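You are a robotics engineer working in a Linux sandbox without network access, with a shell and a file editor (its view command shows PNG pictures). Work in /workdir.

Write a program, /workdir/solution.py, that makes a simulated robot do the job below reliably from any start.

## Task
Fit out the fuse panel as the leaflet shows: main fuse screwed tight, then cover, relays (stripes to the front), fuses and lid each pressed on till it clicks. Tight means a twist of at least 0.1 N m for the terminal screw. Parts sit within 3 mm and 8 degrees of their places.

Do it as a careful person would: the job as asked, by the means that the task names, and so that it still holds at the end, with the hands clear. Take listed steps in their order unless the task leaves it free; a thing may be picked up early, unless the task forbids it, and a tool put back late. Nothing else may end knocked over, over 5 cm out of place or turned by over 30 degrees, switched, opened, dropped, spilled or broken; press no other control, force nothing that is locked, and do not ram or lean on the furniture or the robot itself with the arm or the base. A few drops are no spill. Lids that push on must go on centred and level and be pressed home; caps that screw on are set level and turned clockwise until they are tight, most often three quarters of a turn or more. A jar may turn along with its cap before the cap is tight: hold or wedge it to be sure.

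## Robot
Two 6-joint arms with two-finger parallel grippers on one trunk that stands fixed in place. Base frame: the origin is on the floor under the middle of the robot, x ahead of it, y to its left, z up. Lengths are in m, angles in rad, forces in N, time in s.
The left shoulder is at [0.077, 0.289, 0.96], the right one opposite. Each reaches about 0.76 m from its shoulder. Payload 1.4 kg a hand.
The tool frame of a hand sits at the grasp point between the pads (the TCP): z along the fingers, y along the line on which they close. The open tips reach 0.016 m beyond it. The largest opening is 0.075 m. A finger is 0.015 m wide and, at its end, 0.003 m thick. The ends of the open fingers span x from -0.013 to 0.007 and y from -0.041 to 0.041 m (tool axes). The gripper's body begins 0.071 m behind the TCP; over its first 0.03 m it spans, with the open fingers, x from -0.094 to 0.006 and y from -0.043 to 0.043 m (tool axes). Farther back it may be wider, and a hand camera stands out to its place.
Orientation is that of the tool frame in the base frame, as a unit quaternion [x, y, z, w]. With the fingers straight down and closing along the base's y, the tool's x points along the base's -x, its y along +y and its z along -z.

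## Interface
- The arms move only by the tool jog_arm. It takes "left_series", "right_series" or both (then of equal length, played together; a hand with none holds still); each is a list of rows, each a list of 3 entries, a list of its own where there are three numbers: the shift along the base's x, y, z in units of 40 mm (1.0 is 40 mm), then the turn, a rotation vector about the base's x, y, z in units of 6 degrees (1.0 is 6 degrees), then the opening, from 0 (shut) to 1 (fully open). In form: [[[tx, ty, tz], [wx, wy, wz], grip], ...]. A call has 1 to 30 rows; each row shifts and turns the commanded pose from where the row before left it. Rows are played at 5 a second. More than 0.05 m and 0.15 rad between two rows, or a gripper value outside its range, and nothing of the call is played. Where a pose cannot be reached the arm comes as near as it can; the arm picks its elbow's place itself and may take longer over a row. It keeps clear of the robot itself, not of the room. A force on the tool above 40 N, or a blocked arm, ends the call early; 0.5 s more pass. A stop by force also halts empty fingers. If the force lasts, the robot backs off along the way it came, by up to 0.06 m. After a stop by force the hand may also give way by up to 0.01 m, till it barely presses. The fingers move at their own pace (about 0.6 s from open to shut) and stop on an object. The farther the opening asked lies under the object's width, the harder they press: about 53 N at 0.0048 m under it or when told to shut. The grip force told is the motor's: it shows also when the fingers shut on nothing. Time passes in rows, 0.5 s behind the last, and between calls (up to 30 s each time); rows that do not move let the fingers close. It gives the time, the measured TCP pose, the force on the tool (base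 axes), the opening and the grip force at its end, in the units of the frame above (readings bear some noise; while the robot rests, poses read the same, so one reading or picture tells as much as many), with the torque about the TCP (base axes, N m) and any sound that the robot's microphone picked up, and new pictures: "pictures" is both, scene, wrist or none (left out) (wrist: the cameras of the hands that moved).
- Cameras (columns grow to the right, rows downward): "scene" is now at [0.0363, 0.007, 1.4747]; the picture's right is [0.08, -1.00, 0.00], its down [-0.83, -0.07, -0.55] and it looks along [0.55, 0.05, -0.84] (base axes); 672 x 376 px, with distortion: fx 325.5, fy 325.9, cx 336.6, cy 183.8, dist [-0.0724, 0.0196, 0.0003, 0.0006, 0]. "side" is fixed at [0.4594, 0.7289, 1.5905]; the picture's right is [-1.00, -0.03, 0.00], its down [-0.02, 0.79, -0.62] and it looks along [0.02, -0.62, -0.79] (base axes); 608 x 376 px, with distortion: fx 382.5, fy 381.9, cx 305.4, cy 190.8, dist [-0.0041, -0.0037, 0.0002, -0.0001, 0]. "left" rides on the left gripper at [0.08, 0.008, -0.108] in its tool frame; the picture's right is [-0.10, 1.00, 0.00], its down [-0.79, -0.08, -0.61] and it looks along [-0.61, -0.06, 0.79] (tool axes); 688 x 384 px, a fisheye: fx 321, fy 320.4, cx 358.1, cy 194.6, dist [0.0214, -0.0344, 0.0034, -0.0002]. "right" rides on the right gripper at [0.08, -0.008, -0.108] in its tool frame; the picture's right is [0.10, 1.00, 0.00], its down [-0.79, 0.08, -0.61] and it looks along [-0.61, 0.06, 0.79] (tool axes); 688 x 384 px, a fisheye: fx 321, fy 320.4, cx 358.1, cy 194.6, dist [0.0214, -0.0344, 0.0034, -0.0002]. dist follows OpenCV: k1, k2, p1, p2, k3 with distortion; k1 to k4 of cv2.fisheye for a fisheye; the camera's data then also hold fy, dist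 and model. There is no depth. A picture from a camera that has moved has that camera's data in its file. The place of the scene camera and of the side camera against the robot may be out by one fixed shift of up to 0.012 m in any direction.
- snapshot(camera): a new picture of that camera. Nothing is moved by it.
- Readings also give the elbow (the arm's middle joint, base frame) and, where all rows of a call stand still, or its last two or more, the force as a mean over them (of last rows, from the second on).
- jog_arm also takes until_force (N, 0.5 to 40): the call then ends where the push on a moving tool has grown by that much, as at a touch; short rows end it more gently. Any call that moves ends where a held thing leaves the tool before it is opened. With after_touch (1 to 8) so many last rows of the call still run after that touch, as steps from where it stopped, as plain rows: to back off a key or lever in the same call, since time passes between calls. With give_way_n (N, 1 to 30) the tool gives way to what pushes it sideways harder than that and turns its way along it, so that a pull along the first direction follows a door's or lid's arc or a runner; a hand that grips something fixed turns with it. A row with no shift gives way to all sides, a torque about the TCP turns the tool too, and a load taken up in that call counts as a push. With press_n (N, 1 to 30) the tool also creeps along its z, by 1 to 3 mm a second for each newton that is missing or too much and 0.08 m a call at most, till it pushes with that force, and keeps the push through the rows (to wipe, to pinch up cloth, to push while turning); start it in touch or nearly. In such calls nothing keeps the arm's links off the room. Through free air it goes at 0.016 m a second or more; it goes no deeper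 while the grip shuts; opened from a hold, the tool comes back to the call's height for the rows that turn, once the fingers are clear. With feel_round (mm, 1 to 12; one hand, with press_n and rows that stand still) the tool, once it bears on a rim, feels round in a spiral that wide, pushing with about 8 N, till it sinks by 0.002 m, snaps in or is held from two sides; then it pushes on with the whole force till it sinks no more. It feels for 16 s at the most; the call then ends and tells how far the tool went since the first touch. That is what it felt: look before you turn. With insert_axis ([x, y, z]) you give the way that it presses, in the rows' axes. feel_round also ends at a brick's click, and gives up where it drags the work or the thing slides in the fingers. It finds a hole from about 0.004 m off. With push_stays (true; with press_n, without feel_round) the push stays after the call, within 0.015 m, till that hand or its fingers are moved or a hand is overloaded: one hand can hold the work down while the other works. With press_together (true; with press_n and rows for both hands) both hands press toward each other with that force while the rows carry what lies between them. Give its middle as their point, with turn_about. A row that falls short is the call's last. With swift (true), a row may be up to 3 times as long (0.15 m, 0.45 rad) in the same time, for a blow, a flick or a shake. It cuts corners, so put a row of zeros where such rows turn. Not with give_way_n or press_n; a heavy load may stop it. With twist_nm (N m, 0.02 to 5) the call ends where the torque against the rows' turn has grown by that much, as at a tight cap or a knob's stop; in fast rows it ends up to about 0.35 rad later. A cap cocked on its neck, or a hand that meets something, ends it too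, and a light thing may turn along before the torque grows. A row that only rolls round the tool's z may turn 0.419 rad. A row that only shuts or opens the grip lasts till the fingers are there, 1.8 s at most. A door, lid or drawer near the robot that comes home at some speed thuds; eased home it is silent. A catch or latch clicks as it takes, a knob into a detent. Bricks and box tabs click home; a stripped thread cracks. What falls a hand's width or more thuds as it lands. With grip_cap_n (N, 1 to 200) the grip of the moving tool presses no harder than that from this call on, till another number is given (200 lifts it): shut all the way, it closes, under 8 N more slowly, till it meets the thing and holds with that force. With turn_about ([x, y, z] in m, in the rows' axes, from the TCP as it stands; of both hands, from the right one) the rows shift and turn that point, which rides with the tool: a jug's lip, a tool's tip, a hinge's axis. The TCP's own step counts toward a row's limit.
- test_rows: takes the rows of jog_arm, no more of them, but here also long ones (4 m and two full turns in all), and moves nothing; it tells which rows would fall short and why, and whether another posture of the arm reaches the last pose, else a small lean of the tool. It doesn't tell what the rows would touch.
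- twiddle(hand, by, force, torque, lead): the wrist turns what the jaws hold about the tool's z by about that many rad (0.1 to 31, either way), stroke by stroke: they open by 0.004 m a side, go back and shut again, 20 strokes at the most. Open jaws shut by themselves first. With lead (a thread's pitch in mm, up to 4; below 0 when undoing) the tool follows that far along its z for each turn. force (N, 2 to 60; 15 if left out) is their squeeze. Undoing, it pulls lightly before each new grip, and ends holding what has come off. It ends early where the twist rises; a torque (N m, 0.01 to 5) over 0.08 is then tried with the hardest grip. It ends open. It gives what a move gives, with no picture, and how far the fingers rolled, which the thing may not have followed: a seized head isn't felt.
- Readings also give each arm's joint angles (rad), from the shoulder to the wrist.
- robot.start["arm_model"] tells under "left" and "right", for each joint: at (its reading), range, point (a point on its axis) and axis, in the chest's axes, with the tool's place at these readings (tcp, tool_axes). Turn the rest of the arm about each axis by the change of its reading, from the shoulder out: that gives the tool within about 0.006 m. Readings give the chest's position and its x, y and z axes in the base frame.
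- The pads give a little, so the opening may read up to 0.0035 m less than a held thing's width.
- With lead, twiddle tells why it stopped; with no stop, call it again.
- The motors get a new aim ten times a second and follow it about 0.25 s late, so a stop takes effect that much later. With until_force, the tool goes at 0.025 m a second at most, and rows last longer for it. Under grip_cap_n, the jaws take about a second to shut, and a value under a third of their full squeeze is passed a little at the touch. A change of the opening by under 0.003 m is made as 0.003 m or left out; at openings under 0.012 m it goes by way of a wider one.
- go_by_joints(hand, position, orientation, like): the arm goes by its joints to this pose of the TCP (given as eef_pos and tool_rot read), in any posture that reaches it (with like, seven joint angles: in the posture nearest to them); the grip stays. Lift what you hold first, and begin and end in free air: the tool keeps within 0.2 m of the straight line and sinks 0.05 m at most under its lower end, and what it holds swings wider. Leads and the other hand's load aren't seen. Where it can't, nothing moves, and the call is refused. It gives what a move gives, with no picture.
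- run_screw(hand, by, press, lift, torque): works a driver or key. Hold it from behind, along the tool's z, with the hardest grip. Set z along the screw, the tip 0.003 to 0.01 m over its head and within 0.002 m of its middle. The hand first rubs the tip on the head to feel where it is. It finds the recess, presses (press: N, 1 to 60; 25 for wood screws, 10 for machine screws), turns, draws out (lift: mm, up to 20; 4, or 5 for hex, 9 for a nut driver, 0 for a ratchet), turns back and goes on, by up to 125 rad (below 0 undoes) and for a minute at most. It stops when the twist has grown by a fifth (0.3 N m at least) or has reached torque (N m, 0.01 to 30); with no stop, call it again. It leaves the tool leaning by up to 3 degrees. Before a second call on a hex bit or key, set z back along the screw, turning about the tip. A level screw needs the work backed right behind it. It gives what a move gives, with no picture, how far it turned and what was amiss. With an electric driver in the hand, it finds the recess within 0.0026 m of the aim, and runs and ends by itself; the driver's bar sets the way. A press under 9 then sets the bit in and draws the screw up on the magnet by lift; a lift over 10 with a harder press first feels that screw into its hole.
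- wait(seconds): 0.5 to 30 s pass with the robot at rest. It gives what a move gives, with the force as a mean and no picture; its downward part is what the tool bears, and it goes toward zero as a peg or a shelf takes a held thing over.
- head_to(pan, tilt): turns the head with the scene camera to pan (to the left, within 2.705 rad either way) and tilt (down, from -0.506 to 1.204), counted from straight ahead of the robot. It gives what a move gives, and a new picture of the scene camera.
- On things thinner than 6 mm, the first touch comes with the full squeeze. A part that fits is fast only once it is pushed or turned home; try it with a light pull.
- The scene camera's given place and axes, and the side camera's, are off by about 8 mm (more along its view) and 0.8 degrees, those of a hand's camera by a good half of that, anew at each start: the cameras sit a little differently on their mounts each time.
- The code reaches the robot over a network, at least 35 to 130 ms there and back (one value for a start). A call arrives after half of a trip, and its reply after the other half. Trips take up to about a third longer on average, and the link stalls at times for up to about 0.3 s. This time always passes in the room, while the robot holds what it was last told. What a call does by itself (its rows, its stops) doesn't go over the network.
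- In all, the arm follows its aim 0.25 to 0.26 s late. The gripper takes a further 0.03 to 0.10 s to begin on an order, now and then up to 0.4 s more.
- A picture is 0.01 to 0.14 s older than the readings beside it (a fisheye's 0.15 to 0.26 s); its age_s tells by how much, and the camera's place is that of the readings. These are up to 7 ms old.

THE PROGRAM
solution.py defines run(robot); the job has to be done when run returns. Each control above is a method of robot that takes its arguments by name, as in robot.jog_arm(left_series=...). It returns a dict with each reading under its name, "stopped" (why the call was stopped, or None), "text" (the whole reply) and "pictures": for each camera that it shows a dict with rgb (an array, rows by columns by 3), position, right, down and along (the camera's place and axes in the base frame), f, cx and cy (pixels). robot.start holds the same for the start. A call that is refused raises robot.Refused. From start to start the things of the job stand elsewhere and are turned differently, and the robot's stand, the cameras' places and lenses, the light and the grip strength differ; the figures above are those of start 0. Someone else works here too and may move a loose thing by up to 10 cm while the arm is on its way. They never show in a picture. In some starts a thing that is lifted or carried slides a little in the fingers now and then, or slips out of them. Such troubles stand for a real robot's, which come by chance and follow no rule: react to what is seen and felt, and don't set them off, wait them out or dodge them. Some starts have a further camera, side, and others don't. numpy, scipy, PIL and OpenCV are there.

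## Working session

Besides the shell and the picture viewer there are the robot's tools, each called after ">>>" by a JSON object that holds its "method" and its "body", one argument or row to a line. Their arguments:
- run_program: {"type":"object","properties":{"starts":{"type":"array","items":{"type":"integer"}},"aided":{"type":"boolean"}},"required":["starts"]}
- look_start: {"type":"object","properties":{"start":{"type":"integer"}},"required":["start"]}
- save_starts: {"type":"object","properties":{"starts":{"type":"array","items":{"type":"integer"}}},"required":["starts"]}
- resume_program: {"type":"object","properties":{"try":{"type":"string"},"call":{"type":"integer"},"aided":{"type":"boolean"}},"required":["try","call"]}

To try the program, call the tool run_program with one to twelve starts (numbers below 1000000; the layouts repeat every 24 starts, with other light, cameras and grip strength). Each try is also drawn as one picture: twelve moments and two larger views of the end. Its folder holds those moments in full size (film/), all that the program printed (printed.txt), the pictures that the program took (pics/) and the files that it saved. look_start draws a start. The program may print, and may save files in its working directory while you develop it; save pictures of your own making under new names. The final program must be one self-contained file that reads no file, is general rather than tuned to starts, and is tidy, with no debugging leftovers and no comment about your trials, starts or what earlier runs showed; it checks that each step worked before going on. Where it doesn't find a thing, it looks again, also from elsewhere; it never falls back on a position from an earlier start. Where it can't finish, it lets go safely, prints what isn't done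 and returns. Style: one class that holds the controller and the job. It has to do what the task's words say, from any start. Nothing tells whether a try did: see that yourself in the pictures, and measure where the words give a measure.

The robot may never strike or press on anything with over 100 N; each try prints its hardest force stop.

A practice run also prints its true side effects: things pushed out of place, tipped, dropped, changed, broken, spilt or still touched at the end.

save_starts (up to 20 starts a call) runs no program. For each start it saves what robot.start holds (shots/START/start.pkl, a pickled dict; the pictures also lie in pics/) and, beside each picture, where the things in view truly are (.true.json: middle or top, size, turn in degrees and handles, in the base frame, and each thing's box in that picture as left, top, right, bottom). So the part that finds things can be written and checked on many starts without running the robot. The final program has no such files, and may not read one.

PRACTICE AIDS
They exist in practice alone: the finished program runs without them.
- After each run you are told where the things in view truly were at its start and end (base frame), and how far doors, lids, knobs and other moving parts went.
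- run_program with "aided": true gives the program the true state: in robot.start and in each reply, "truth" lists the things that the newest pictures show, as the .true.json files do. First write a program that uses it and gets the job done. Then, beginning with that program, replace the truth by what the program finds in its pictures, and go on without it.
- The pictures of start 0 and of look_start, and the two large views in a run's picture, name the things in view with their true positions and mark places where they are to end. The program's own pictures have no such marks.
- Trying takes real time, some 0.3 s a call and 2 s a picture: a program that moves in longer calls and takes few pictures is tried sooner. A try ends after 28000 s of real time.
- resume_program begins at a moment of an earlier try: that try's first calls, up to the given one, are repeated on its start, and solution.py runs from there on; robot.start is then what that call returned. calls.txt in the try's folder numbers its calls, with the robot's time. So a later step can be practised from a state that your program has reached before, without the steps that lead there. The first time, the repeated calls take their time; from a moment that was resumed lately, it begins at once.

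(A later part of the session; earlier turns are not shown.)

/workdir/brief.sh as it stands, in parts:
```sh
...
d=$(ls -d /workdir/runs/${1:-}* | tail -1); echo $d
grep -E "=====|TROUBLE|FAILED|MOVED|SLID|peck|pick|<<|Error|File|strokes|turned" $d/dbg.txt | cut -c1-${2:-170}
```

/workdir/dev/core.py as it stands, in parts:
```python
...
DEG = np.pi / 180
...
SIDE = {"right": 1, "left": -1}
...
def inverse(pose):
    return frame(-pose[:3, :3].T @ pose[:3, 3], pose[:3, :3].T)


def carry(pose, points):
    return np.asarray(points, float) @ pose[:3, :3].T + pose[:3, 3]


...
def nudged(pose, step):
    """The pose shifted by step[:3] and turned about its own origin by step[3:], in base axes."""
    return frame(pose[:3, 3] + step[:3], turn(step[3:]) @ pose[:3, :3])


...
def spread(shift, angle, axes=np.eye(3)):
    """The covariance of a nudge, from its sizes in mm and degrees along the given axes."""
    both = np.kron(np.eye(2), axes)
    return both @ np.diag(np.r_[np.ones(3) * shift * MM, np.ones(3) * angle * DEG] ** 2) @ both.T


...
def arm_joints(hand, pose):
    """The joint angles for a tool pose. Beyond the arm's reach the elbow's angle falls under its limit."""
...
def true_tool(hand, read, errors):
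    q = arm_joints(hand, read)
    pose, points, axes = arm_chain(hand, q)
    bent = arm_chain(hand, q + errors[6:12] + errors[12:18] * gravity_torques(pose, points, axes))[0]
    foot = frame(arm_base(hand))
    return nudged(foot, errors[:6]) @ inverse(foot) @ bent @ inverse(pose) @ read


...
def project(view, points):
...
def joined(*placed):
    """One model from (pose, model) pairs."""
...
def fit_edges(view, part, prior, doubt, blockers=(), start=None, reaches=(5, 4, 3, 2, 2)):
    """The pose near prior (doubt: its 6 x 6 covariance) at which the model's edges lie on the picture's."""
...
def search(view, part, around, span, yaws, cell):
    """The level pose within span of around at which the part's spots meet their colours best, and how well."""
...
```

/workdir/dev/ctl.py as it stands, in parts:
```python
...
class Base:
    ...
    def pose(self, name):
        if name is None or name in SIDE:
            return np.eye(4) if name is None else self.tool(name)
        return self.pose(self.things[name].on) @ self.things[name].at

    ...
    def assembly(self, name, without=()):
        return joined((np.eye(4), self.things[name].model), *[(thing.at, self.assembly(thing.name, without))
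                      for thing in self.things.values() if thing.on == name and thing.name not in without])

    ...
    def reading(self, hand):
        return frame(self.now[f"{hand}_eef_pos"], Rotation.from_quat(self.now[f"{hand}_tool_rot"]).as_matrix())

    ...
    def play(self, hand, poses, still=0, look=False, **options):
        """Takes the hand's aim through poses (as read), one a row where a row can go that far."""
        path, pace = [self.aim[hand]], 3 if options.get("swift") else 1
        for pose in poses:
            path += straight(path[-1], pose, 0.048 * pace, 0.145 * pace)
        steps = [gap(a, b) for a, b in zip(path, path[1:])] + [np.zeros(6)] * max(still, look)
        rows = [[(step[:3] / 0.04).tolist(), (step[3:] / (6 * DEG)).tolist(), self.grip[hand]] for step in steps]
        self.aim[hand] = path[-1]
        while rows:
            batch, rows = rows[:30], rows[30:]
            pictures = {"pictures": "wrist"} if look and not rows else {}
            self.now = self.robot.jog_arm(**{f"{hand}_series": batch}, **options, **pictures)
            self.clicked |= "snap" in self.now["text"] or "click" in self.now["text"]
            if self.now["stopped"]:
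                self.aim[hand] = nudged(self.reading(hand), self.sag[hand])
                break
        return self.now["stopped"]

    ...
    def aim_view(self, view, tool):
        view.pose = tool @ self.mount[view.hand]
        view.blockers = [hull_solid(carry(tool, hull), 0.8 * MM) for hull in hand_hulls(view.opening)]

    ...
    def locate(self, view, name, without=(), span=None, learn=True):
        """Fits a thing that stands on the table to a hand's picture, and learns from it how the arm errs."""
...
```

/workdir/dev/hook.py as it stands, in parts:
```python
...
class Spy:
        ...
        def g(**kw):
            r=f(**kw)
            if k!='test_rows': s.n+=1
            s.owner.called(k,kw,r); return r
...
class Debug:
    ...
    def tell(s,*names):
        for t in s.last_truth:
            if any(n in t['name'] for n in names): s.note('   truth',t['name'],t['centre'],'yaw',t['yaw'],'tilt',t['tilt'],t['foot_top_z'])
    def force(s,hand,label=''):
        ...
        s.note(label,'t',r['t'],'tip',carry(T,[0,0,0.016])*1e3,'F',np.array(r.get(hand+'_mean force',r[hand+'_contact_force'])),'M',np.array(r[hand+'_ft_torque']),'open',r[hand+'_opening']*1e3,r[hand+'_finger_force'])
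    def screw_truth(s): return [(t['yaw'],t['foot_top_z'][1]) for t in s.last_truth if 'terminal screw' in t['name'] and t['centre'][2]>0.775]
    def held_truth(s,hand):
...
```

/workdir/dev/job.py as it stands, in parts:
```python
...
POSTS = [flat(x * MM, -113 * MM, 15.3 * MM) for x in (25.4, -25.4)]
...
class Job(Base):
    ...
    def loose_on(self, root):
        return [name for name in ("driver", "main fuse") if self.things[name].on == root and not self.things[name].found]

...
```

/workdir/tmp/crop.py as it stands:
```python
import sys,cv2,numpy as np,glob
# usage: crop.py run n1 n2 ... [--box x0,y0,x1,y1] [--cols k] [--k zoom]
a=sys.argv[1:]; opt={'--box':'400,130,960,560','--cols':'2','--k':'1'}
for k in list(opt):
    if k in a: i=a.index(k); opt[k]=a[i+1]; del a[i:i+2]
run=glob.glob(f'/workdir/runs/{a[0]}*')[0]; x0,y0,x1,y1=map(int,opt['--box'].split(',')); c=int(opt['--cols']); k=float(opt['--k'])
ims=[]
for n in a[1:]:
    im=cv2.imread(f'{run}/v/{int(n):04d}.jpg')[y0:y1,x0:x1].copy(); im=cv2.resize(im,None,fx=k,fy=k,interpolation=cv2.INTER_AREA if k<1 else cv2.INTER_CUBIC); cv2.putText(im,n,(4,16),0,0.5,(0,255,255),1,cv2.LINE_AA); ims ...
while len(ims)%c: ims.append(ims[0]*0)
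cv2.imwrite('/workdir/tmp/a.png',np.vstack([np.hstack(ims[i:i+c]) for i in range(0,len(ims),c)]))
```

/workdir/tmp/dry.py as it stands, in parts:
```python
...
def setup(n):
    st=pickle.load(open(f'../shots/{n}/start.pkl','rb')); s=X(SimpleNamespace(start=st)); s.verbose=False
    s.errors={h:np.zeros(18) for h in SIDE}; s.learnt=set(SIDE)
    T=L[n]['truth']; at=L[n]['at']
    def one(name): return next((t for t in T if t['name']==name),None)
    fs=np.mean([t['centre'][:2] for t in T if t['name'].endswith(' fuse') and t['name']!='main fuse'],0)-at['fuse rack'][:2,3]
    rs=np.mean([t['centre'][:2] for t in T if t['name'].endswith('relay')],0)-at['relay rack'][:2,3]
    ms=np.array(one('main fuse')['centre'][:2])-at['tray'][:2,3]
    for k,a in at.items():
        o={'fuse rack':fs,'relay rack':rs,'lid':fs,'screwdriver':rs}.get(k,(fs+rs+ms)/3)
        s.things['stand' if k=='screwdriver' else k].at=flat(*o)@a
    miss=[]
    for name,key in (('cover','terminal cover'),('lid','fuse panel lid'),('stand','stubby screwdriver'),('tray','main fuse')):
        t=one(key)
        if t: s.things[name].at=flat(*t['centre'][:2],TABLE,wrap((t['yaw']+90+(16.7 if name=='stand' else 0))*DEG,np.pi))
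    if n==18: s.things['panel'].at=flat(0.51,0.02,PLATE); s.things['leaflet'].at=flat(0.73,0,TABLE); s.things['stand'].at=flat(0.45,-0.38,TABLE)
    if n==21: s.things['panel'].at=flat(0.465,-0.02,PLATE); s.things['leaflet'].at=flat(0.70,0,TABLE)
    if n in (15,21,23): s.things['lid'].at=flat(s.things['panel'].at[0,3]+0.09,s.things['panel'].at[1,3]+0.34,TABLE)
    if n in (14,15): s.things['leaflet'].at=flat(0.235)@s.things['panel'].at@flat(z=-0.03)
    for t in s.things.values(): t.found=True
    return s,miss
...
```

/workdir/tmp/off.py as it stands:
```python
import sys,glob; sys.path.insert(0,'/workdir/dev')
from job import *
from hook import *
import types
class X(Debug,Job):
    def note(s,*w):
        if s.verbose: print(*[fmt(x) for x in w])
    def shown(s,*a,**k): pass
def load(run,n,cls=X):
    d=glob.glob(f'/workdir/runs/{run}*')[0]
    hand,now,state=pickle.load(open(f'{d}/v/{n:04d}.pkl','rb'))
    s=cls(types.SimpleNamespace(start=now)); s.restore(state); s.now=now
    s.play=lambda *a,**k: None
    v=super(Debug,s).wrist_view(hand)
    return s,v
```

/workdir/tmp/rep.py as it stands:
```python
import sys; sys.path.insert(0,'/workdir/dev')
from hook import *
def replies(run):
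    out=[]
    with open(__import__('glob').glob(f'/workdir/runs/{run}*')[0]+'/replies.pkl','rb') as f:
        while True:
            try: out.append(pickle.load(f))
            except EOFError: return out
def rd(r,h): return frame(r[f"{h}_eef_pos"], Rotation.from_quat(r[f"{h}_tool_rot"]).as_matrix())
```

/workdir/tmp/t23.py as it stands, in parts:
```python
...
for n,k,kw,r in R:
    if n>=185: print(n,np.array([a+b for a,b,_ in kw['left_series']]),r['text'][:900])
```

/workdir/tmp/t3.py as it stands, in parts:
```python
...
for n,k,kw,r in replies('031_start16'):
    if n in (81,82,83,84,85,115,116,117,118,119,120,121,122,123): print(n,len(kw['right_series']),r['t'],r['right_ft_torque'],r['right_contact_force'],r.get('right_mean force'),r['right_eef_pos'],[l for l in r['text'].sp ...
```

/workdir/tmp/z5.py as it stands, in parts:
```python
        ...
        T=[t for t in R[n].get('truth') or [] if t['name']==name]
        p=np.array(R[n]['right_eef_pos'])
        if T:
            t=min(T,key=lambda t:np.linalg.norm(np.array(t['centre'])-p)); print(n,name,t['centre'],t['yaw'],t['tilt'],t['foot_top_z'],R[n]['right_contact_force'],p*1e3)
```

View /workdir/tmp/a.png

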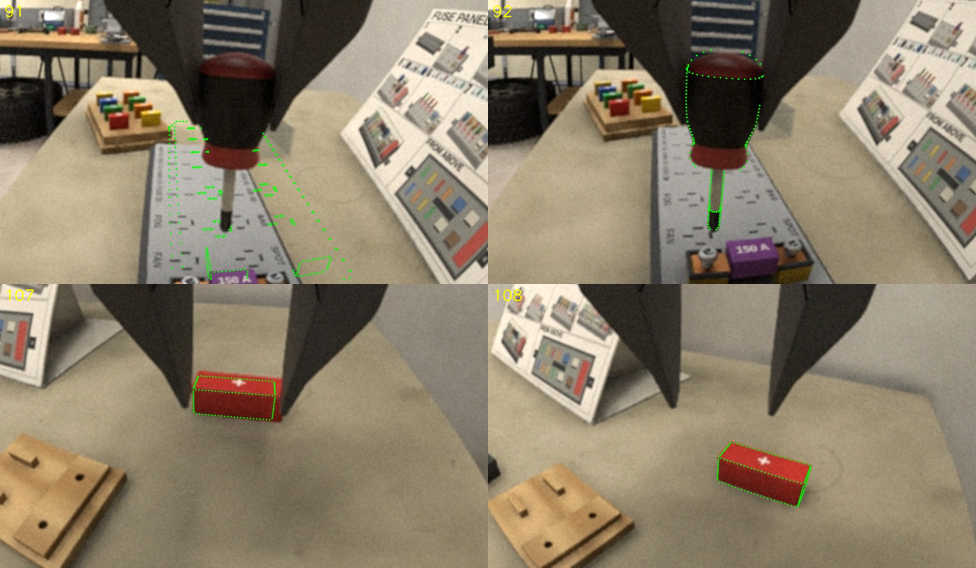

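```bash
cd /workdir/tmp; cat > stale.py <<'E'
from off import *
from rep import *
import re
run=sys.argv[1]
R={r[0]:r for r in replies(run)}
d=glob.glob(f'/workdir/runs/{run}*')[0]
first={}
for l in open(d+'/dbg.txt'):
    m=re.match(r'\[(\d+)\] locate (.+?) (\d\.\d+) (\d+)',l)
    if m and int(m[1]) not in first: first[int(m[1])]=(m[2],float(m[3]))
for n,(name,match) in first.items():
    k=R[n]; 
    if k[1]!='jog_arm': continue
    s,v=load(run,n); s.verbose=False; h=v.hand; rows=k[2][h+'_series']
    if sum(np.linalg.norm(r[0])*40+np.linalg.norm(r[1])*12 for r in rows[-4:])<25: continue
    # poses along the commanded path, backwards from the reading
    P=[s.reading(h)]
    for r in rows[::-1]: P.append(nudged(P[-1],-np.r_[np.array(r[0])*0.04,np.array(r[1])*6*DEG]))
    part=s.assembly(name,s.loose_on(name)); res=[]
    for b in (0,1.5,2,2.5,3,3.5,4,4.5,5,6):
        if b>len(rows): break
        i=int(b); p=P[i] if b==i else nudged(P[i],0.5*gap(P[i],P[i+1]))
        s.aim_view(v,true_tool(h,p,s.errors[h]))
        f=fit_edges(v,part,s.pose(name),spread(6,1.0),(),None,(12,9,6,4,3,2,2))
        res.append((f.match,b,np.linalg.norm(gap(s.pose(name),f.pose)[:3])*1e3))
        if b==0 and f.match>0.55 and res[0][2]<4: break
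    good=[r for r in res if r[0]>0.85*max(res)[0]]; best=min(good,key=lambda r:r[2])
    print(n,name,'rows',len(rows),'t',k[3]['t'],'age',s.now['pictures'][h]['age_s'],'logged',match,'best back',best[1],f'm {best[0]:.2f} off {best[2]:.1f}','<<<<' if best[1] else '')
E
python stale.py 038 > stale.txt; grep -c . stale.txt; grep '<<<' stale.txt; grep -v '<<<' stale.txt | awk '{for(i=1;i<=NF;i++) if($i=="rows") printf "%s(%s) ",$1,$(i+1)}'
```

```text
81
6 panel rows 24 t 15.2 age 0.192 logged 0.91 best back 2 m 0.27 off 10.0 <<<<
91 panel rows 6 t 232.4 age 0.181 logged 0.0909 best back 3 m 0.24 off 14.9 <<<<
107 cover rows 8 t 272.9 age 0.169 logged 0.41 best back 2.5 m 0.21 off 5.4 <<<<
123 cover rows 11 t 324.3 age 0.171 logged 0.72 best back 3.5 m 0.20 off 2.4 <<<<
124 cover rows 7 t 326.7 age 0.173 logged 0.79 best back 1.5 m 0.88 off 3.2 <<<<
141 panel rows 18 t 359.9 age 0.19 logged 0.78 best back 1.5 m 0.21 off 9.0 <<<<
7(6) 8(12) 9(8) 10(7) 11(4) 12(8) 17(8) 22(10) 27(19) 28(5) 33(11) 40(6) 45(11) 53(15) 54(9) 55(3) 59(13) 61(11) 62(11) 63(16) 66(17) 74(12) 75(10) 76(3) 80(13) 82(11) 83(11) 87(5) 88(5) 94(11) 95(11) 101(12) 108(4) 109(6) 113(16) 114(11) 129(14) 139(8) 142(7) 143(11) 144(9) 145(14) 150(14) 152(29) 157(14) 159(29) 164(20) 166(6) 175(17) 180(12) 191(27) 196(12) 206(14) 211(19) 222(11) 223(5) 228(10) 236(5) 241(10) 249(9) 254(11) 263(12) 268(15) 279(12) 284(11) 292(5) 297(10) 305(10) 310(13) 318(10) 323(12) 331(11) 332(2) 337(14) 338(5) 
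```

```bash
cd /workdir/tmp; ls ../runs/038_start38/pics | head -8; ls ../runs/038_start38/pics | wc -l; sed -n '88,94p;105,110p' ../runs/038_start38/calls.txt | cut -c1-200; python - <<'E'
from off import *
from rep import *
R={r[0]:r for r in replies('038')}
for n,name in ((91,'panel'),(107,'cover')):
    s,v=load('038',n); s.verbose=False; h=v.hand; rows=R[n][2][h+'_series']
    print({k:(x if k!='rgb' else '') for k,x in s.now['pictures'][h].items()})
    if n==107: s.things['cover'].at=load('038',109)[0].things['cover'].at
    P=[s.reading(h)]
    for r in rows[::-1]: P.append(nudged(P[-1],-np.r_[np.array(r[0])*0.04,np.array(r[1])*6*DEG]))
    part=s.assembly(name)
    for b in np.arange(1.6,5.5,0.2):
        i=int(b); p=nudged(P[i],(b-i)*gap(P[i],P[i+1])); s.aim_view(v,true_tool(h,p,s.errors[h]))
        f=fit_edges(v,part,s.pose(name),spread(10,2.0),(),None,(20,16,12,9,6,4,3,2,2))
        if f.match>0.45: print(n,round(b,1),f.match,gap(s.pose(name),f.pose)[:3]*1e3,gap(s.pose(name),f.pose)[3:]/DEG)
E
```

```text
000_left.json
000_left.png
000_right.json
000_right.png
000_scene.json
000_scene.png
000_side.json
000_side.png
338
88 224.1 s jog_arm
89 227.3 s jog_arm
90 230.2 s jog_arm
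91 232.4 s jog_arm
92 235.0 s jog_arm
93 236.6 s jog_arm
94 240.0 s jog_arm
105 268.9 s jog_arm
106 270.5 s jog_arm
107 272.9 s jog_arm
108 274.7 s jog_arm
109 281.8 s jog_arm
110 283.7 s jog_arm
{'position': array([ 0.50, -0.17,  0.93]), 'right': array([-0.97,  0.23, -0.11]), 'down': array([-0.05,  0.25,  0.97]), 'along': array([ 0.25,  0.94, -0.23]), 'f': 321.0, 'cx': 358.1, 'cy': 194.6, 'fy': 320.4, 'dist': array([ 0.02, -0.03,  0.00, -0.00]), 'model': 'fisheye', 'age_s': 0.181, 'rgb': ''}
91 2.6 0.6732394366197183 [ -6.92  -8.19 -10.41] [-1.40  2.88  0.00]
{'position': array([ 0.52, -0.31,  0.93]), 'right': array([ 0.01,  1.00, -0.04]), 'down': array([0.39, 0.03, 0.92]), 'along': array([ 0.92, -0.03, -0.38]), 'f': 321.0, 'cx': 358.1, 'cy': 194.6, 'fy': 320.4, 'dist': array([ 0.02, -0.03,  0.00, -0.00]), 'model': 'fisheye', 'age_s': 0.169, 'rgb': ''}
```

```bash
cd /workdir/tmp; python - <<'E'
from off import *
from rep import *
R={r[0]:r for r in replies('038')}
rng=np.random.default_rng(0)
for n,name in ((91,'panel'),(107,'tray')):
    s,v=load('038',n); s.verbose=False; h=v.hand; rows=R[n][2][h+'_series']
    if n==107: s.things['cover'].at=load('038',109)[0].things['cover'].at
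    P=[s.reading(h)]
    for r in rows[::-1]: P.append(nudged(P[-1],-np.r_[np.array(r[0])*0.04,np.array(r[1])*6*DEG]))
    part=s.assembly(name)
    if n==107: part=joined((np.eye(4),part),(inverse(s.pose('tray'))@s.pose('cover'),s.things['cover'].model))
    best=None
    for k in range(150):
        b=rng.uniform(0,len(rows)-0.01); i=int(b); p=nudged(P[i],(b-i)*gap(P[i],P[i+1])+rng.normal(size=6)*np.r_[[4e-3]*3,[0.5*DEG]*3]); T=true_tool(h,p,s.errors[h]); s.aim_view(v,T)
        f=fit_edges(v,part,s.pose(name),spread(15,3.0),(),None,(20,16,12,9,6,4,3,2,2))
        if best is None or f.match*f.count>best[0]: best=f.match*f.count,f.match,s.pose(name)@inverse(f.pose)@T
    T0=true_tool(h,P[0],s.errors[h]); print(n,best[:2]); g=gap(T0,best[2]); print(' picture at',g[:3]*1e3,g[3:]/DEG)
    for i,p in enumerate(P): g=gap(P[0],p); print('  back',i,g[:3]*1e3,g[3:]/DEG)
E
```

```text
91 (np.float64(166.8050847457627), np.float64(0.6864406779661016))
 picture at [16.59  6.18 20.58] [ 1.44 -3.12 -0.06]
  back 0 [0.00 0.00 0.00] [0.00 0.00 0.00]
  back 1 [0.00 0.00 0.00] [0.00 0.00 0.00]
  back 2 [ 0.00  0.00 11.76] [0.00 0.00 0.00]
  back 3 [30.55  1.94 13.98] [-0.19  0.21 -0.13]
  back 4 [51.75 -0.83 11.76] [-0.37  0.41 -0.25]
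  back 5 [51.75 -0.83 -3.24] [-0.37  0.41 -0.25]
  back 6 [ 51.75  -0.83 -18.24] [-0.37  0.41 -0.25]
107 (np.float64(48.793406593406594), np.float64(0.3274725274725275))
 picture at [-10.55  15.76  10.89] [-8.64  4.96 -0.19]
  back 0 [0.00 0.00 0.00] [0.00 0.00 0.00]
  back 1 [0.00 0.00 0.00] [0.00 0.00 0.00]
  back 2 [-11.57  -2.74   6.48] [ 0.35 -1.36  3.85]
  back 3 [-27.99  -4.96  11.10] [ 0.56 -2.88  7.70]
  back 4 [-48.94  -6.47  13.68] [ 0.61 -4.58 11.55]
  back 5 [-74.08  -7.08  14.09] [ 0.52 -6.43 15.40]
  back 6 [-103.00   -6.64   12.23] [ 0.26 -8.42 19.24]
  back 7 [-135.24   -5.03    8.04] [ -0.16 -10.56  23.06]
  back 8 [-170.32   -2.15    1.51] [ -0.75 -12.82  26.85]
```

```bash
cd /workdir/tmp; cat > timing.py <<'E'
from rep import *
import re,glob
for run in sys.argv[1:]:
    d=glob.glob(f'/workdir/runs/{run}*')[0]; R=replies(run)
    ck=[(0,0,0,0)]; cpu=0
    for l in open(d+'/dbg.txt'):
        m=re.search(r'===== (\d+) (.*) ([\d.]+) cpu ([\d.]+)',l)
        if m: cpu=float(m[4])
        m=re.search(r'CHECKPOINT (\S+) call (\d+) t ([\d.]+) real ([\d.]+)',l)
        if m: ck.append((int(m[2]),float(m[3]),float(m[4]),cpu))
    A=[];b=[]
    for a,c in zip(ck,ck[1:]):
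        rs=[r for r in R if a[0]<r[0]<=c[0]]; pics=sum('pictures' in r[2] or r[1]=='head_to' for r in rs); rows=sum(len(r[2].get('left_series') or r[2].get('right_series') or []) for r in rs)
        print(f'calls {c[0]-a[0]:3d} pics {pics:3d} rows {rows*0.2:5.1f}s robot {c[1]-a[1]:6.1f} cpu {c[3]-a[3]:5.1f} real {c[2]-a[2]:6.1f} ratio {(c[2]-a[2])/(c[1]-a[1]):.2f}')
E
python timing.py 038; nproc; uptime
```

```text
calls   5 pics   5 rows   1.6s robot    9.0 cpu   3.7 real   22.8 ratio 2.54
calls  16 pics  11 rows  19.6s robot   37.1 cpu   6.4 real   86.8 ratio 2.34
calls  18 pics   9 rows  19.2s robot   38.2 cpu   6.5 real   97.6 ratio 2.56
calls  13 pics   6 rows  10.6s robot   22.2 cpu   2.7 real   76.6 ratio 3.45
calls  38 pics  25 rows  59.8s robot  123.7 cpu  37.0 real  392.4 ratio 3.17
calls  10 pics   8 rows  17.6s robot   28.6 cpu   4.4 real  107.0 ratio 3.74
calls   6 pics   3 rows   6.4s robot   11.7 cpu   1.2 real   37.3 ratio 3.19
calls  32 pics  13 rows  36.6s robot   77.8 cpu  18.5 real  208.7 ratio 2.68
calls  35 pics  18 rows  64.2s robot  106.4 cpu  17.9 real  219.0 ratio 2.06
calls  16 pics   7 rows  20.0s robot   35.4 cpu   4.4 real   94.0 ratio 2.66
calls  15 pics   5 rows  19.6s robot   34.7 cpu   4.8 real   73.3 ratio 2.11
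calls  16 pics   6 rows  19.6s robot   34.8 cpu   4.3 real  101.9 ratio 2.93
calls  15 pics   6 rows  16.0s robot   31.2 cpu   5.0 real   96.0 ratio 3.08
calls  13 pics   5 rows   9.2s robot   21.0 cpu   2.7 real   66.2 ratio 3.15
calls  14 pics   5 rows  10.8s robot   23.7 cpu   3.0 real   60.5 ratio 2.55
calls  16 pics   7 rows  15.8s robot   29.6 cpu   3.1 real   93.0 ratio 3.14
calls  13 pics   5 rows  10.8s robot   22.1 cpu   2.4 real   63.2 ratio 2.86
calls  13 pics   5 rows   9.2s robot   20.5 cpu   2.2 real   48.6 ratio 2.37
calls  13 pics   5 rows  10.8s robot   22.6 cpu   2.8 real   60.7 ratio 2.69
calls  13 pics   5 rows  10.6s robot   22.2 cpu   2.8 real   53.6 ratio 2.42
2
 04:44:01 up  7:27,  0 users,  load average: 0.33, 0.18, 0.14
```

```bash
cd /workdir; grep -E "^\[(8[0-9]|9[0-9]|10[0-6])\]" runs/038_start38/dbg.txt | grep -E "off seat|turned|hover" | cut -c1-150; cd tmp; python - <<'E'
from rep import *
R={r[0]:r for r in replies('038')}
for n in range(84,104):
    r=R[n][3]; T=[(t['yaw'],t['foot_top_z'][1]) for t in r.get('truth') or [] if 'terminal screw' in t['name']]; D=[(t['centre'],t['tilt'],t['yaw']) for t in r.get('truth') or [] if 'screwdriver' in t['name']]
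    print(n,r['t'],r['right_eef_pos'],r['right_contact_force'],r['right_ft_torque'],r['right_opening'],T,D)
E
```

```text
[80] off seat [ 2.09 -1.31 14.81] [ 0.44 -3.00 -0.24] F [-4.50 -1.00 -2.50] 202.40
[81] off seat [ 0.36 -2.94  9.77] [-0.15 -0.57  0.03] F [-4.60 -1.60 -1.70] 203.80
[84] hover 0 [ 0.52 -1.08  0.46] tilt 37.20 [(-109.0, 0.795), (-110.0, 0.795)]
[85] off seat [2.72 1.88 3.01] [  0.13  -0.85 -22.16] F [-4.70 -1.20  4.10] 217.20
[85] turned 98.00 twist -0.0384 3.01
[86] hover 1 [-0.07  2.53  1.61] tilt 37.33 [(-109.0, 0.795), (161.0, 0.795)]
[87] hover 1 [-0.42  3.24  1.36] tilt 37.53 [(-109.0, 0.795), (161.0, 0.795)]
[88] hover 1 [0.44 1.41 1.40] tilt 37.48 [(-109.0, 0.795), (161.0, 0.795)]
[89] off seat [7.61 6.49 8.58] [  1.48  -1.62 -22.44] F [-5.00 -0.90 11.60] 227.30
[89] turned 98.00 twist 0.0254 8.58
[92] off seat [-0.30 -1.52 17.49] [-0.16  0.07  0.12] F [ 1.50  1.60 -1.00] 235.00
[93] off seat [-0.45 -1.47  9.28] [-0.47  0.09  0.07] F [ 0.90  0.70 -0.90] 236.60
[96] hover 0 [0.38 1.68 1.33] tilt 37.83 [(-109.0, 0.795), (153.0, 0.795)]
[97] off seat [-0.03  3.03 -0.06] [  0.84  -0.23 -22.47] F [-3.60 -1.60  3.80] 249.60
[97] turned 98.00 twist 0.0469 -0.0622
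[98] hover 1 [0.68 0.09 0.71] tilt 37.91 [(-126.0, 0.795), (153.0, 0.795)]
[99] off seat [-2.57 -0.12 -2.52] [ -0.10   0.24 -22.44] F [-2.70 -1.20  3.70] 255.90
[99] turned 98.00 twist 0.0497 -2.52
[101] off seat [-2.34 -0.34 48.46] [-0.04  0.11 -0.16] F [-1.20  0.00 -1.50] 262.40
[102] off seat [-0.62  0.06 35.04] [-0.14  0.30  0.05] F [ 0.00 -0.50 -0.10] 263.90
[103] off seat [ 2.06 -0.15 26.35] [-0.41 -0.07  0.02] F [ 3.30 -0.50  1.10] 266.00
[104] off seat [ 2.98 -1.25 -0.67] [-0.23 -0.35  0.08] F [ 0.20  0.00 -0.60] 267.80
84 213.9 [0.5902, -0.0421, 0.8808] [-3.0, -1.3, -2.3] [0.01, -0.03, -0.02] 0.0336 [(-109.0, 0.795), (-110.0, 0.795)] []
85 217.2 [0.5942, -0.0382, 0.8838] [-4.7, -1.2, 4.1] [-0.02, 0.09, -0.04] 0.0336 [(-109.0, 0.795), (161.0, 0.795)] []
86 220.0 [0.5905, -0.0389, 0.8819] [-4.7, -1.9, -0.7] [0.03, -0.01, 0.02] 0.0336 [(-109.0, 0.795), (161.0, 0.795)] []
87 222.1 [0.5894, -0.0394, 0.8805] [-5.4, -1.8, -0.4] [0.03, -0.03, -0.02] 0.0336 [(-109.0, 0.795), (161.0, 0.795)] []
88 224.1 [0.5901, -0.0422, 0.8806] [-3.3, -1.2, 0.7] [-0.03, -0.01, -0.01] 0.0336 [(-109.0, 0.795), (161.0, 0.795)] []
89 227.3 [0.5978, -0.0351, 0.8896] [-5.0, -0.9, 11.6] [0.03, 0.31, 0.03] 0.0336 [(-109.0, 0.795), (145.0, 0.795)] []
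90 230.2 [0.5907, -0.0429, 0.8794] [-4.9, -1.1, -1.5] [0.01, 0.01, -0.02] 0.0336 [(-109.0, 0.795), (153.0, 0.795)] []
91 232.4 [0.5362, -0.0443, 0.8939] [3.3, 1.2, -0.3] [-0.02, 0.02, 0.0] 0.0336 [(-109.0, 0.795), (153.0, 0.795)] []
92 235.0 [0.5384, -0.0433, 0.8953] [1.5, 1.6, -1.0] [-0.02, 0.0, -0.03] 0.0336 [(-109.0, 0.795), (153.0, 0.795)] []
93 236.6 [0.5377, -0.0432, 0.8868] [0.9, 0.7, -0.9] [0.01, -0.01, 0.0] 0.0336 [(-109.0, 0.795), (153.0, 0.795)] []
94 240.0 [0.5348, -0.0402, 0.8848] [0.1, 0.4, -1.7] [0.0, 0.0, 0.01] 0.0336 [(-109.0, 0.795), (153.0, 0.795)] []
95 243.2 [0.5414, -0.0374, 0.8889] [-1.2, -1.0, -0.8] [0.0, 0.01, 0.01] 0.0336 [(-109.0, 0.795), (153.0, 0.795)] []
96 246.4 [0.5369, -0.0416, 0.8801] [-1.1, -1.7, 2.7] [-0.07, 0.04, 0.01] 0.0336 [(-109.0, 0.795), (153.0, 0.795)] []
97 249.6 [0.5399, -0.0378, 0.8811] [-3.6, -1.6, 3.8] [0.0, 0.1, 0.05] 0.0336 [(-126.0, 0.795), (153.0, 0.795)] []
98 252.5 [0.5371, -0.043, 0.8797] [0.8, 0.5, 1.8] [-0.09, 0.07, -0.02] 0.0336 [(-126.0, 0.795), (153.0, 0.795)] []
99 255.9 [0.5382, -0.0398, 0.8782] [-2.7, -1.2, 3.7] [0.01, 0.05, 0.05] 0.0336 [(158.0, 0.795), (153.0, 0.795)] []
100 258.8 [0.5365, -0.0428, 0.8786] [-2.1, -1.6, 1.9] [-0.05, 0.03, 0.06] 0.0336 [(158.0, 0.795), (153.0, 0.795)] []
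101 262.4 [0.4696, -0.3155, 0.8825] [-1.2, 0.0, -1.5] [-0.02, -0.01, 0.02] 0.0336 [(158.0, 0.795), (153.0, 0.795)] []
102 263.9 [0.4706, -0.3136, 0.8694] [0.0, -0.5, -0.1] [0.01, 0.02, 0.01] 0.0336 [(158.0, 0.795), (153.0, 0.795)] []
103 266.0 [0.4713, -0.3134, 0.8602] [3.3, -0.5, 1.1] [0.01, -0.14, -0.04] 0.0336 [(158.0, 0.795), (153.0, 0.795)] []
```

```bash
cd /workdir; python tmp/crop.py 038_start38 84 86 88 90 96 98 --cols 3 --box 520,480,820,768 --k 1.3 2>&1 | tail -1; ls runs/038_start38/v | grep -E "00(8|9)" | tr '\n' ' '
```

```text
TypeError: 'NoneType' object is not subscriptable
0008.jpg 0008.pkl 0009.jpg 0009.pkl 0080.jpg 0080.pkl 0081.jpg 0081.pkl 0082.jpg 0082.pkl 0083.jpg 0083.pkl 0084.jpg 0084.pkl 0086.jpg 0086.pkl 0087.jpg 0087.pkl 0088.jpg 0088.pkl 0091.jpg 0091.pkl 0092.jpg 0092.pkl 0093.jpg 0093.pkl 0094.jpg 0094.pkl 0095.jpg 0095.pkl 0096.jpg 0096.pkl 0098.jpg 0098.pkl 
```

```bash
cd /workdir/tmp; python - <<'E'
from off import *
from rep import *
R={r[0]:r for r in replies('038')}
for n,name in ((91,'panel'),(107,'tray'),(40,'tray'),(63,'panel'),(62,'panel')):
    s,v=load('038',n); s.verbose=False; h=v.hand
    if n==107: s.things['cover'].at=load('038',109)[0].things['cover'].at
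    part=s.assembly(name)
    if n==107: part=joined((np.eye(4),part),(inverse(s.pose('tray'))@s.pose('cover'),s.things['cover'].model))
    res=[]
    for j in range(6):
        for a in np.arange(-10,10.1,0.5):
            e=s.errors[h].copy(); e[6+j]+=a*DEG; s.aim_view(v,true_tool(h,s.reading(h),e))
            f=fit_edges(v,part,s.pose(name),spread(3,0.5),(),None,(9,6,4,3,2,2))
            res.append((round(f.match,2),f.count,j,a,np.round(gap(s.pose(name),f.pose)[:3]*1e3,1).tolist()))
    print(n,sorted(res)[::-1][:4])
E
```

```text
91 [(np.float64(0.67), 237, 2, np.float64(-3.5), [-2.8, -0.3, -0.6]), (np.float64(0.67), 237, 2, np.float64(-4.5), [3.1, 1.9, 6.3]), (np.float64(0.66), 234, 2, np.float64(-4.0), [0.1, 0.7, 2.9]), (np.float64(0.26), 102, 1, np.float64(-2.5), [-0.1, 0.2, -3.1])]
107 [(np.float64(0.66), 300, 2, np.float64(3.0), [1.1, 2.3, 2.0]), (np.float64(0.66), 297, 2, np.float64(3.5), [-1.7, 2.6, -0.8]), (np.float64(0.59), 265, 2, np.float64(4.0), [-5.0, 1.4, -2.2]), (np.float64(0.53), 242, 2, np.float64(2.5), [3.7, 1.1, 4.2])]
40 [(np.float64(0.59), 176, 2, np.float64(-0.5), [-2.8, -0.7, -1.0]), (np.float64(0.58), 175, 3, np.float64(-1.5), [1.6, 0.3, -1.5]), (np.float64(0.58), 175, 2, np.float64(-1.0), [0.1, -0.0, 1.9]), (np.float64(0.58), 175, 1, np.float64(-1.0), [-2.4, -0.5, 5.5])]
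63 [(np.float64(0.64), 318, 2, np.float64(1.0), [1.4, -0.1, 2.9]), (np.float64(0.63), 317, 1, np.float64(1.0), [3.7, 0.6, -1.0]), (np.float64(0.62), 311, 3, np.float64(1.5), [-1.6, -1.1, 6.5]), (np.float64(0.62), 311, 2, np.float64(1.5), [-1.2, -1.1, -0.0])]
62 [(np.float64(0.77), 112, 3, np.float64(1.0), [-2.4, 1.5, 4.0]), (np.float64(0.76), 112, 3, np.float64(1.5), [-4.7, -0.1, 3.0]), (np.float64(0.75), 109, 2, np.float64(1.0), [-2.3, 1.6, -0.1]), (np.float64(0.74), 109, 1, np.float64(0.5), [0.8, 3.7, 1.2])]
```

```bash
cd /workdir/tmp; cat > joints.py <<'E'
from rep import *
from core import *
import glob
run=sys.argv[1]; R=replies(run); st=pickle.load(open(f'/workdir/shots/{int(sys.argv[2])}/start.pkl','rb')) if len(sys.argv)>2 else None
aim={}; out={h:[] for h in SIDE}; prev=None
for n,k,kw,r in R:
    for h in SIDE:
        if h not in aim and prev is None: aim[h]=rd(r,h)
        rows=kw.get(h+'_series')
        if rows and prev is not None:
            for x in rows: aim[h]=nudged(aim[h],np.r_[np.array(x[0])*0.04,np.array(x[1])*6*DEG])
            d=(arm_joints(h,rd(r,h))-arm_joints(h,aim[h]))/DEG
            moving=np.linalg.norm(rows[-1][0])+np.linalg.norm(rows[-1][1])>0
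            out[h].append((n,d,np.array(r[h+'_contact_force']),moving))
    prev=r
for h in SIDE:
    D=np.array([o[1] for o in out[h]]); F=np.array([o[2] for o in out[h]]); free=np.linalg.norm(F,axis=1)<8
    print(h,'median',np.median(D[free],0),'std',D[free].std(0))
    print(' elbow:',' '.join(f'{o[0]}:{o[1][2]:.1f}' for o in out[h] if o[0]<int(sys.argv[3] if len(sys.argv)>3 else 140)))
E
python joints.py 038
```

```text
right median [-0.04 -0.22 -0.18  0.36  0.09 -0.04] std [0.10 0.36 0.59 0.65 0.26 0.24]
 elbow: 2:0.0 3:-0.0 6:-0.7 7:0.3 8:-0.6 9:0.7 10:0.5 11:-1.3 12:0.3 13:0.3 14:0.2 15:-0.5 16:-0.6 17:0.1 18:0.2 19:0.0 20:0.1 21:-0.2 22:-0.5 23:0.0 24:-0.6 25:-0.1 27:0.7 28:-0.0 29:-1.0 30:-0.3 31:-0.3 32:-0.2 33:0.2 34:-0.0 35:-1.1 36:-0.3 37:-0.5 38:-0.5 39:-1.3 40:-0.5 41:-0.0 42:-0.5 43:-0.5 44:-0.4 45:-0.1 46:-0.5 47:-2.0 48:-0.5 49:-1.1 50:-1.3 51:-1.1 52:-1.4 53:-0.8 54:-0.3 55:-0.4 56:-0.5 57:-0.5 58:-0.2 59:-1.7 60:-1.1 61:-0.1 62:-0.1 63:1.2 64:-0.4 66:-0.4 67:-0.2 68:-0.4 69:-0.8 70:-0.5 71:-0.1 72:-0.3 74:-0.1 75:-0.0 76:-0.1 77:-0.1 78:-0.1 79:-0.1 80:0.5 81:0.3 82:-0.2 83:-0.8 84:0.3 85:0.6 86:-1.0 87:-0.1 88:1.1 89:-0.2 90:-1.3 91:-0.9 92:-0.5 93:-0.7 94:0.3 95:-0.6 96:-0.3 97:-0.3 98:-0.0 99:-0.6 100:-0.4 101:-0.2 102:-0.3 103:-0.2 104:-0.5 105:-0.2 106:0.2 107:0.7 108:0.9 109:-0.5 110:-0.2 111:-0.6 113:-0.9 114:1.0 115:1.1 116:0.1 117:0.7 118:-0.2 119:-0.8 120:-0.5 121:-0.4 122:-0.3 123:0.6 124:0.2 125:0.5 126:0.2 127:0.5 128:0.5 129:-0.4 130:-1.3 131:0.4 132:-0.8 133:-0.8 134:-0.9 135:-0.7 136:0.8 137:1.0 138:-0.1 139:-0.1
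left median [-0.00 -0.08  0.01  0.00  0.03 -0.10] std [0.10 0.36 0.56 0.58 0.21 0.18]
 elbow: 4:0.0 5:0.0
```

```bash
cd /workdir/tmp; cat >> joints.py <<'E'
for o in out['right']:
    if o[0] in (62,63,83,84,85,86,87,88,89,90,91,95,96,97,98,99,107): print(o)
E
python joints.py 038 | tail -17; python - <<'E'
from rep import *
R={r[0]:r for r in replies('038')}
for n in (85,89,97,99): print(n,R[n][3]['right_joint angles'],R[n][3]['text'].split('\n')[-8:-4], {k:v for k,v in R[n][2].items() if 'series' not in k})
E
```

```text
(62, array([-0.06,  0.04, -0.14,  0.20, -0.28, -0.52]), array([-1.10, -1.10, -1.20]), np.False_)
(63, array([-0.03, -0.42,  1.23, -0.89,  0.24,  0.25]), array([-3.30, -0.30, -1.80]), np.False_)
(83, array([-0.01,  0.25, -0.84,  0.72, -0.16, -0.06]), array([-4.20, -1.80, -0.70]), np.False_)
(84, array([-0.16, -0.40,  0.31, -0.07,  0.12,  0.08]), array([-3.00, -1.30, -2.30]), np.False_)
(85, array([ 0.12, -1.19,  0.60, -1.28,  0.61, -0.86]), array([-4.70, -1.20,  4.10]), np.True_)
(86, array([-0.10,  0.16, -0.98,  0.49, -0.39,  0.26]), array([-4.70, -1.90, -0.70]), np.False_)
(87, array([ 0.08, -0.26, -0.10, -0.03, -0.08,  0.28]), array([-5.40, -1.80, -0.40]), np.False_)
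(88, array([-0.02, -0.95,  1.12, -1.05, -0.05,  0.56]), array([-3.30, -1.20,  0.70]), np.False_)
(89, array([ 0.08, -1.26, -0.23, -1.62,  0.28, -0.38]), array([-5.00, -0.90, 11.60]), np.True_)
(90, array([-0.11,  0.24, -1.28,  0.74, -0.29,  0.50]), array([-4.90, -1.10, -1.50]), np.False_)
(91, array([-0.08,  0.25, -0.91,  1.58,  0.09, -0.12]), array([ 3.30,  1.20, -0.30]), np.False_)
(95, array([-0.02,  0.04, -0.60,  0.69, -0.10, -0.35]), array([-1.20, -1.00, -0.80]), np.False_)
(96, array([-0.03, -0.23, -0.30,  0.45,  0.31,  0.34]), array([-1.10, -1.70,  2.70]), np.False_)
(97, array([-0.04, -0.70, -0.33, -0.65,  0.13, -0.35]), array([-3.60, -1.60,  3.80]), np.True_)
(98, array([-0.08, -0.43, -0.05,  0.20,  0.35,  0.32]), array([0.80, 0.50, 1.80]), np.False_)
(99, array([-0.02, -0.30, -0.64,  0.18,  0.42, -0.51]), array([-2.70, -1.20,  3.70]), np.True_)
(107, array([-0.00, -0.28,  0.68, -0.52,  0.26, -0.31]), array([-4.70, -0.10, -0.80]), np.False_)
85 [0.555, 1.066, 0.0, 0.691, 0.878, 2.128, 0.887] ['right_opening: 0.0336', 'right_finger_force: 56.3', 'right_joint angles: [0.555, 1.066, 0.0, 0.691, 0.878, 2.128, 0.887]', 'right_elbow: [0.2731, -0.168, 1.0879]'] {'swift': True, 'twist_nm': 0.15}
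89 [0.555, 1.059, 0.0, 0.689, 0.86, 2.124, 0.894] ['right_opening: 0.0336', 'right_finger_force: 56.0', 'right_joint angles: [0.555, 1.059, 0.0, 0.689, 0.86, 2.124, 0.894]', 'right_elbow: [0.2731, -0.168, 1.089]'] {'swift': True, 'twist_nm': 0.15}
97 [0.609, 0.803, 0.0, 1.183, 0.674, 2.143, 0.951] ['right_opening: 0.0336', 'right_finger_force: 56.0', 'right_joint angles: [0.609, 0.803, 0.0, 1.183, 0.674, 2.143, 0.951]', 'right_elbow: [0.2318, -0.1799, 1.143]'] {'swift': True, 'twist_nm': 0.15}
99 [0.611, 0.81, 0.0, 1.178, 0.689, 2.15, 0.949] ['right_opening: 0.0336', 'right_finger_force: 56.2', 'right_joint angles: [0.611, 0.81, 0.0, 1.178, 0.689, 2.15, 0.949]', 'right_elbow: [0.2331, -0.1791, 1.142]'] {'swift': True, 'twist_nm': 0.15}
```

```bash
cd /workdir/tmp; cat ../dev/viz.py | head -40; ls ../runs/031_start16/v | grep pkl | tr '\n' ' '; python - <<'E'
from off import *
ims=[]
for run,n,k in (('038',84,0),('038',82,0),('038',96,1),('038',95,1),('031',60,0),('031',76,0),('031',83,0),('031',121,1)):
    try: s,v=load(run,n)
    except Exception as e: print(run,n,e); continue
    s.verbose=False; s.locate(v,'panel',learn=False)
    c=project(v,carry(s.pose('panel')@POSTS[k],[0,0,0.005])).astype(int)
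    im=cv2.copyMakeBorder(np.clip(v.rgb*1.3,0,255).astype(np.uint8),40,40,40,40,0)[c[1]+40-22:c[1]+40+22,c[0]+40-24:c[0]+40+24][::-1,::-1]
    ims.append(cv2.resize(im,None,fx=6,fy=6,interpolation=cv2.INTER_CUBIC))
while len(ims)%4: ims.append(ims[0]*0)
cv2.imwrite('a.png',np.vstack([np.hstack(ims[i:i+4]) for i in range(0,len(ims),4)])[:,:,::-1])
E
```

```text
from core import *
import pickle, json
def up(view,k=2.0,gain=1.2):
    return np.ascontiguousarray(np.clip(cv2.resize(view.rgb,None,fx=k,fy=k,interpolation=cv2.INTER_CUBIC)*gain,0,255).astype(np.uint8))
def draw(im,view,part,pose,k=2.0,col=(0,255,0),blockers=()):
    m=visible_marks(view,part,pose,blockers)
    for u in project(view,carry(pose,m[:,:3])):
        cv2.circle(im,tuple(int(round(v*16)) for v in (u+.5)*k-.5),int(16*min(1.5,max(1,k/3.5))),col,-1,cv2.LINE_AA,4)
    return im
def zoom(view,point,half=60,k=4,parts=(),gain=1.2,halfy=None):
    im=up(view,k,gain)
    for a in parts: draw(im,view,a[0],a[1],k,*a[2:])
    u=(project(view,np.array(point,float))*k).astype(int); h=int(half*k); hy=int((halfy or half)*k)
    u=np.clip(u,0,np.array(im.shape[1::-1]))
    im=cv2.copyMakeBorder(im,hy,hy,h,h,0)[u[1]:u[1]+2*hy,u[0]:u[0]+2*h]
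    return np.ascontiguousarray(im[::-1,::-1] if view.fisheye else im)
def sheet(ims,cols,path='tmp/a.png',labels=None):
    ims=[np.ascontiguousarray(i) for i in ims]
    if labels:
        for im,l in zip(ims,labels): cv2.putText(im,str(l),(4,16),0,0.5,(255,255,0),1,cv2.LINE_AA)
    while len(ims)%cols: ims.append(ims[0]*0)
    cv2.imwrite(path,np.vstack([np.hstack(ims[i:i+cols]) for i in range(0,len(ims),cols)])[:,:,::-1])
def ortho(view,pose,z,size,res):
    a=np.arange(size[0]/2,-size[0]/2,-res); b=np.arange(size[1]/2,-size[1]/2,-res)
    A,B=np.meshgrid(a,b,indexing='ij')
    return sample(view.rgb,project(view,carry(pose,np.stack([A,B,A*0+z],-1))))
def grid(im,size,res,step=0.005):
    im=np.ascontiguousarray(np.clip(im,0,255).astype(np.uint8))
    for a in np.arange(-0.2,0.2001,step):
        for b in np.arange(-0.2,0.2001,step):
            big=abs(a/step/4-round(a/step/4))<.01 and abs(b/step/4-round(b/step/4))<.01
            cv2.circle(im,(int(round((size[1]/2-b)/res)),int(round((size[0]/2-a)/res))),2 if big else 0,(255,0,0) if abs(a)+abs(b)<1e-6 else (0,255,255),-1)
    return im
0047.pkl 0048.pkl 0049.pkl 0053.pkl 0054.pkl 0055.pkl 0056.pkl 0057.pkl 0058.pkl 0059.pkl 0060.pkl 0061.pkl 0062.pkl 0063.pkl 0064.pkl 0065.pkl 0066.pkl 0067.pkl 0068.pkl 0069.pkl 0070.pkl 0071.pkl 0072.pkl 0073.pkl 0074.pkl 0075.pkl 0076.pkl 0077.pkl 0078.pkl 0079.pkl 0080.pkl 0081.pkl 0086.pkl 0087.pkl 0088.pkl 0089.pkl 0090.pkl 0091.pkl 0092.pkl 0093.pkl 0094.pkl 0095.pkl 0096.pkl 0097.pkl 0098.pkl 0099.pkl 0100.pkl 0101.pkl 0102.pkl 0103.pkl 0104.pkl 0105.pkl 0106.pkl 0107.pkl 0108.pkl 0109.pkl 0110.pkl 0111.pkl 0112.pkl 0113.pkl 0114.pkl 0115.pkl 0116.pkl 0117.pkl 0118.pkl 0119.pkl 0124.pkl 0125.pkl 031 83 [Errno 2] No such file or directory: '/workdir/runs/031_start16/v/0083.pkl'
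031 121 [Errno 2] No such file or directory: '/workdir/runs/031_start16/v/0121.pkl'
```

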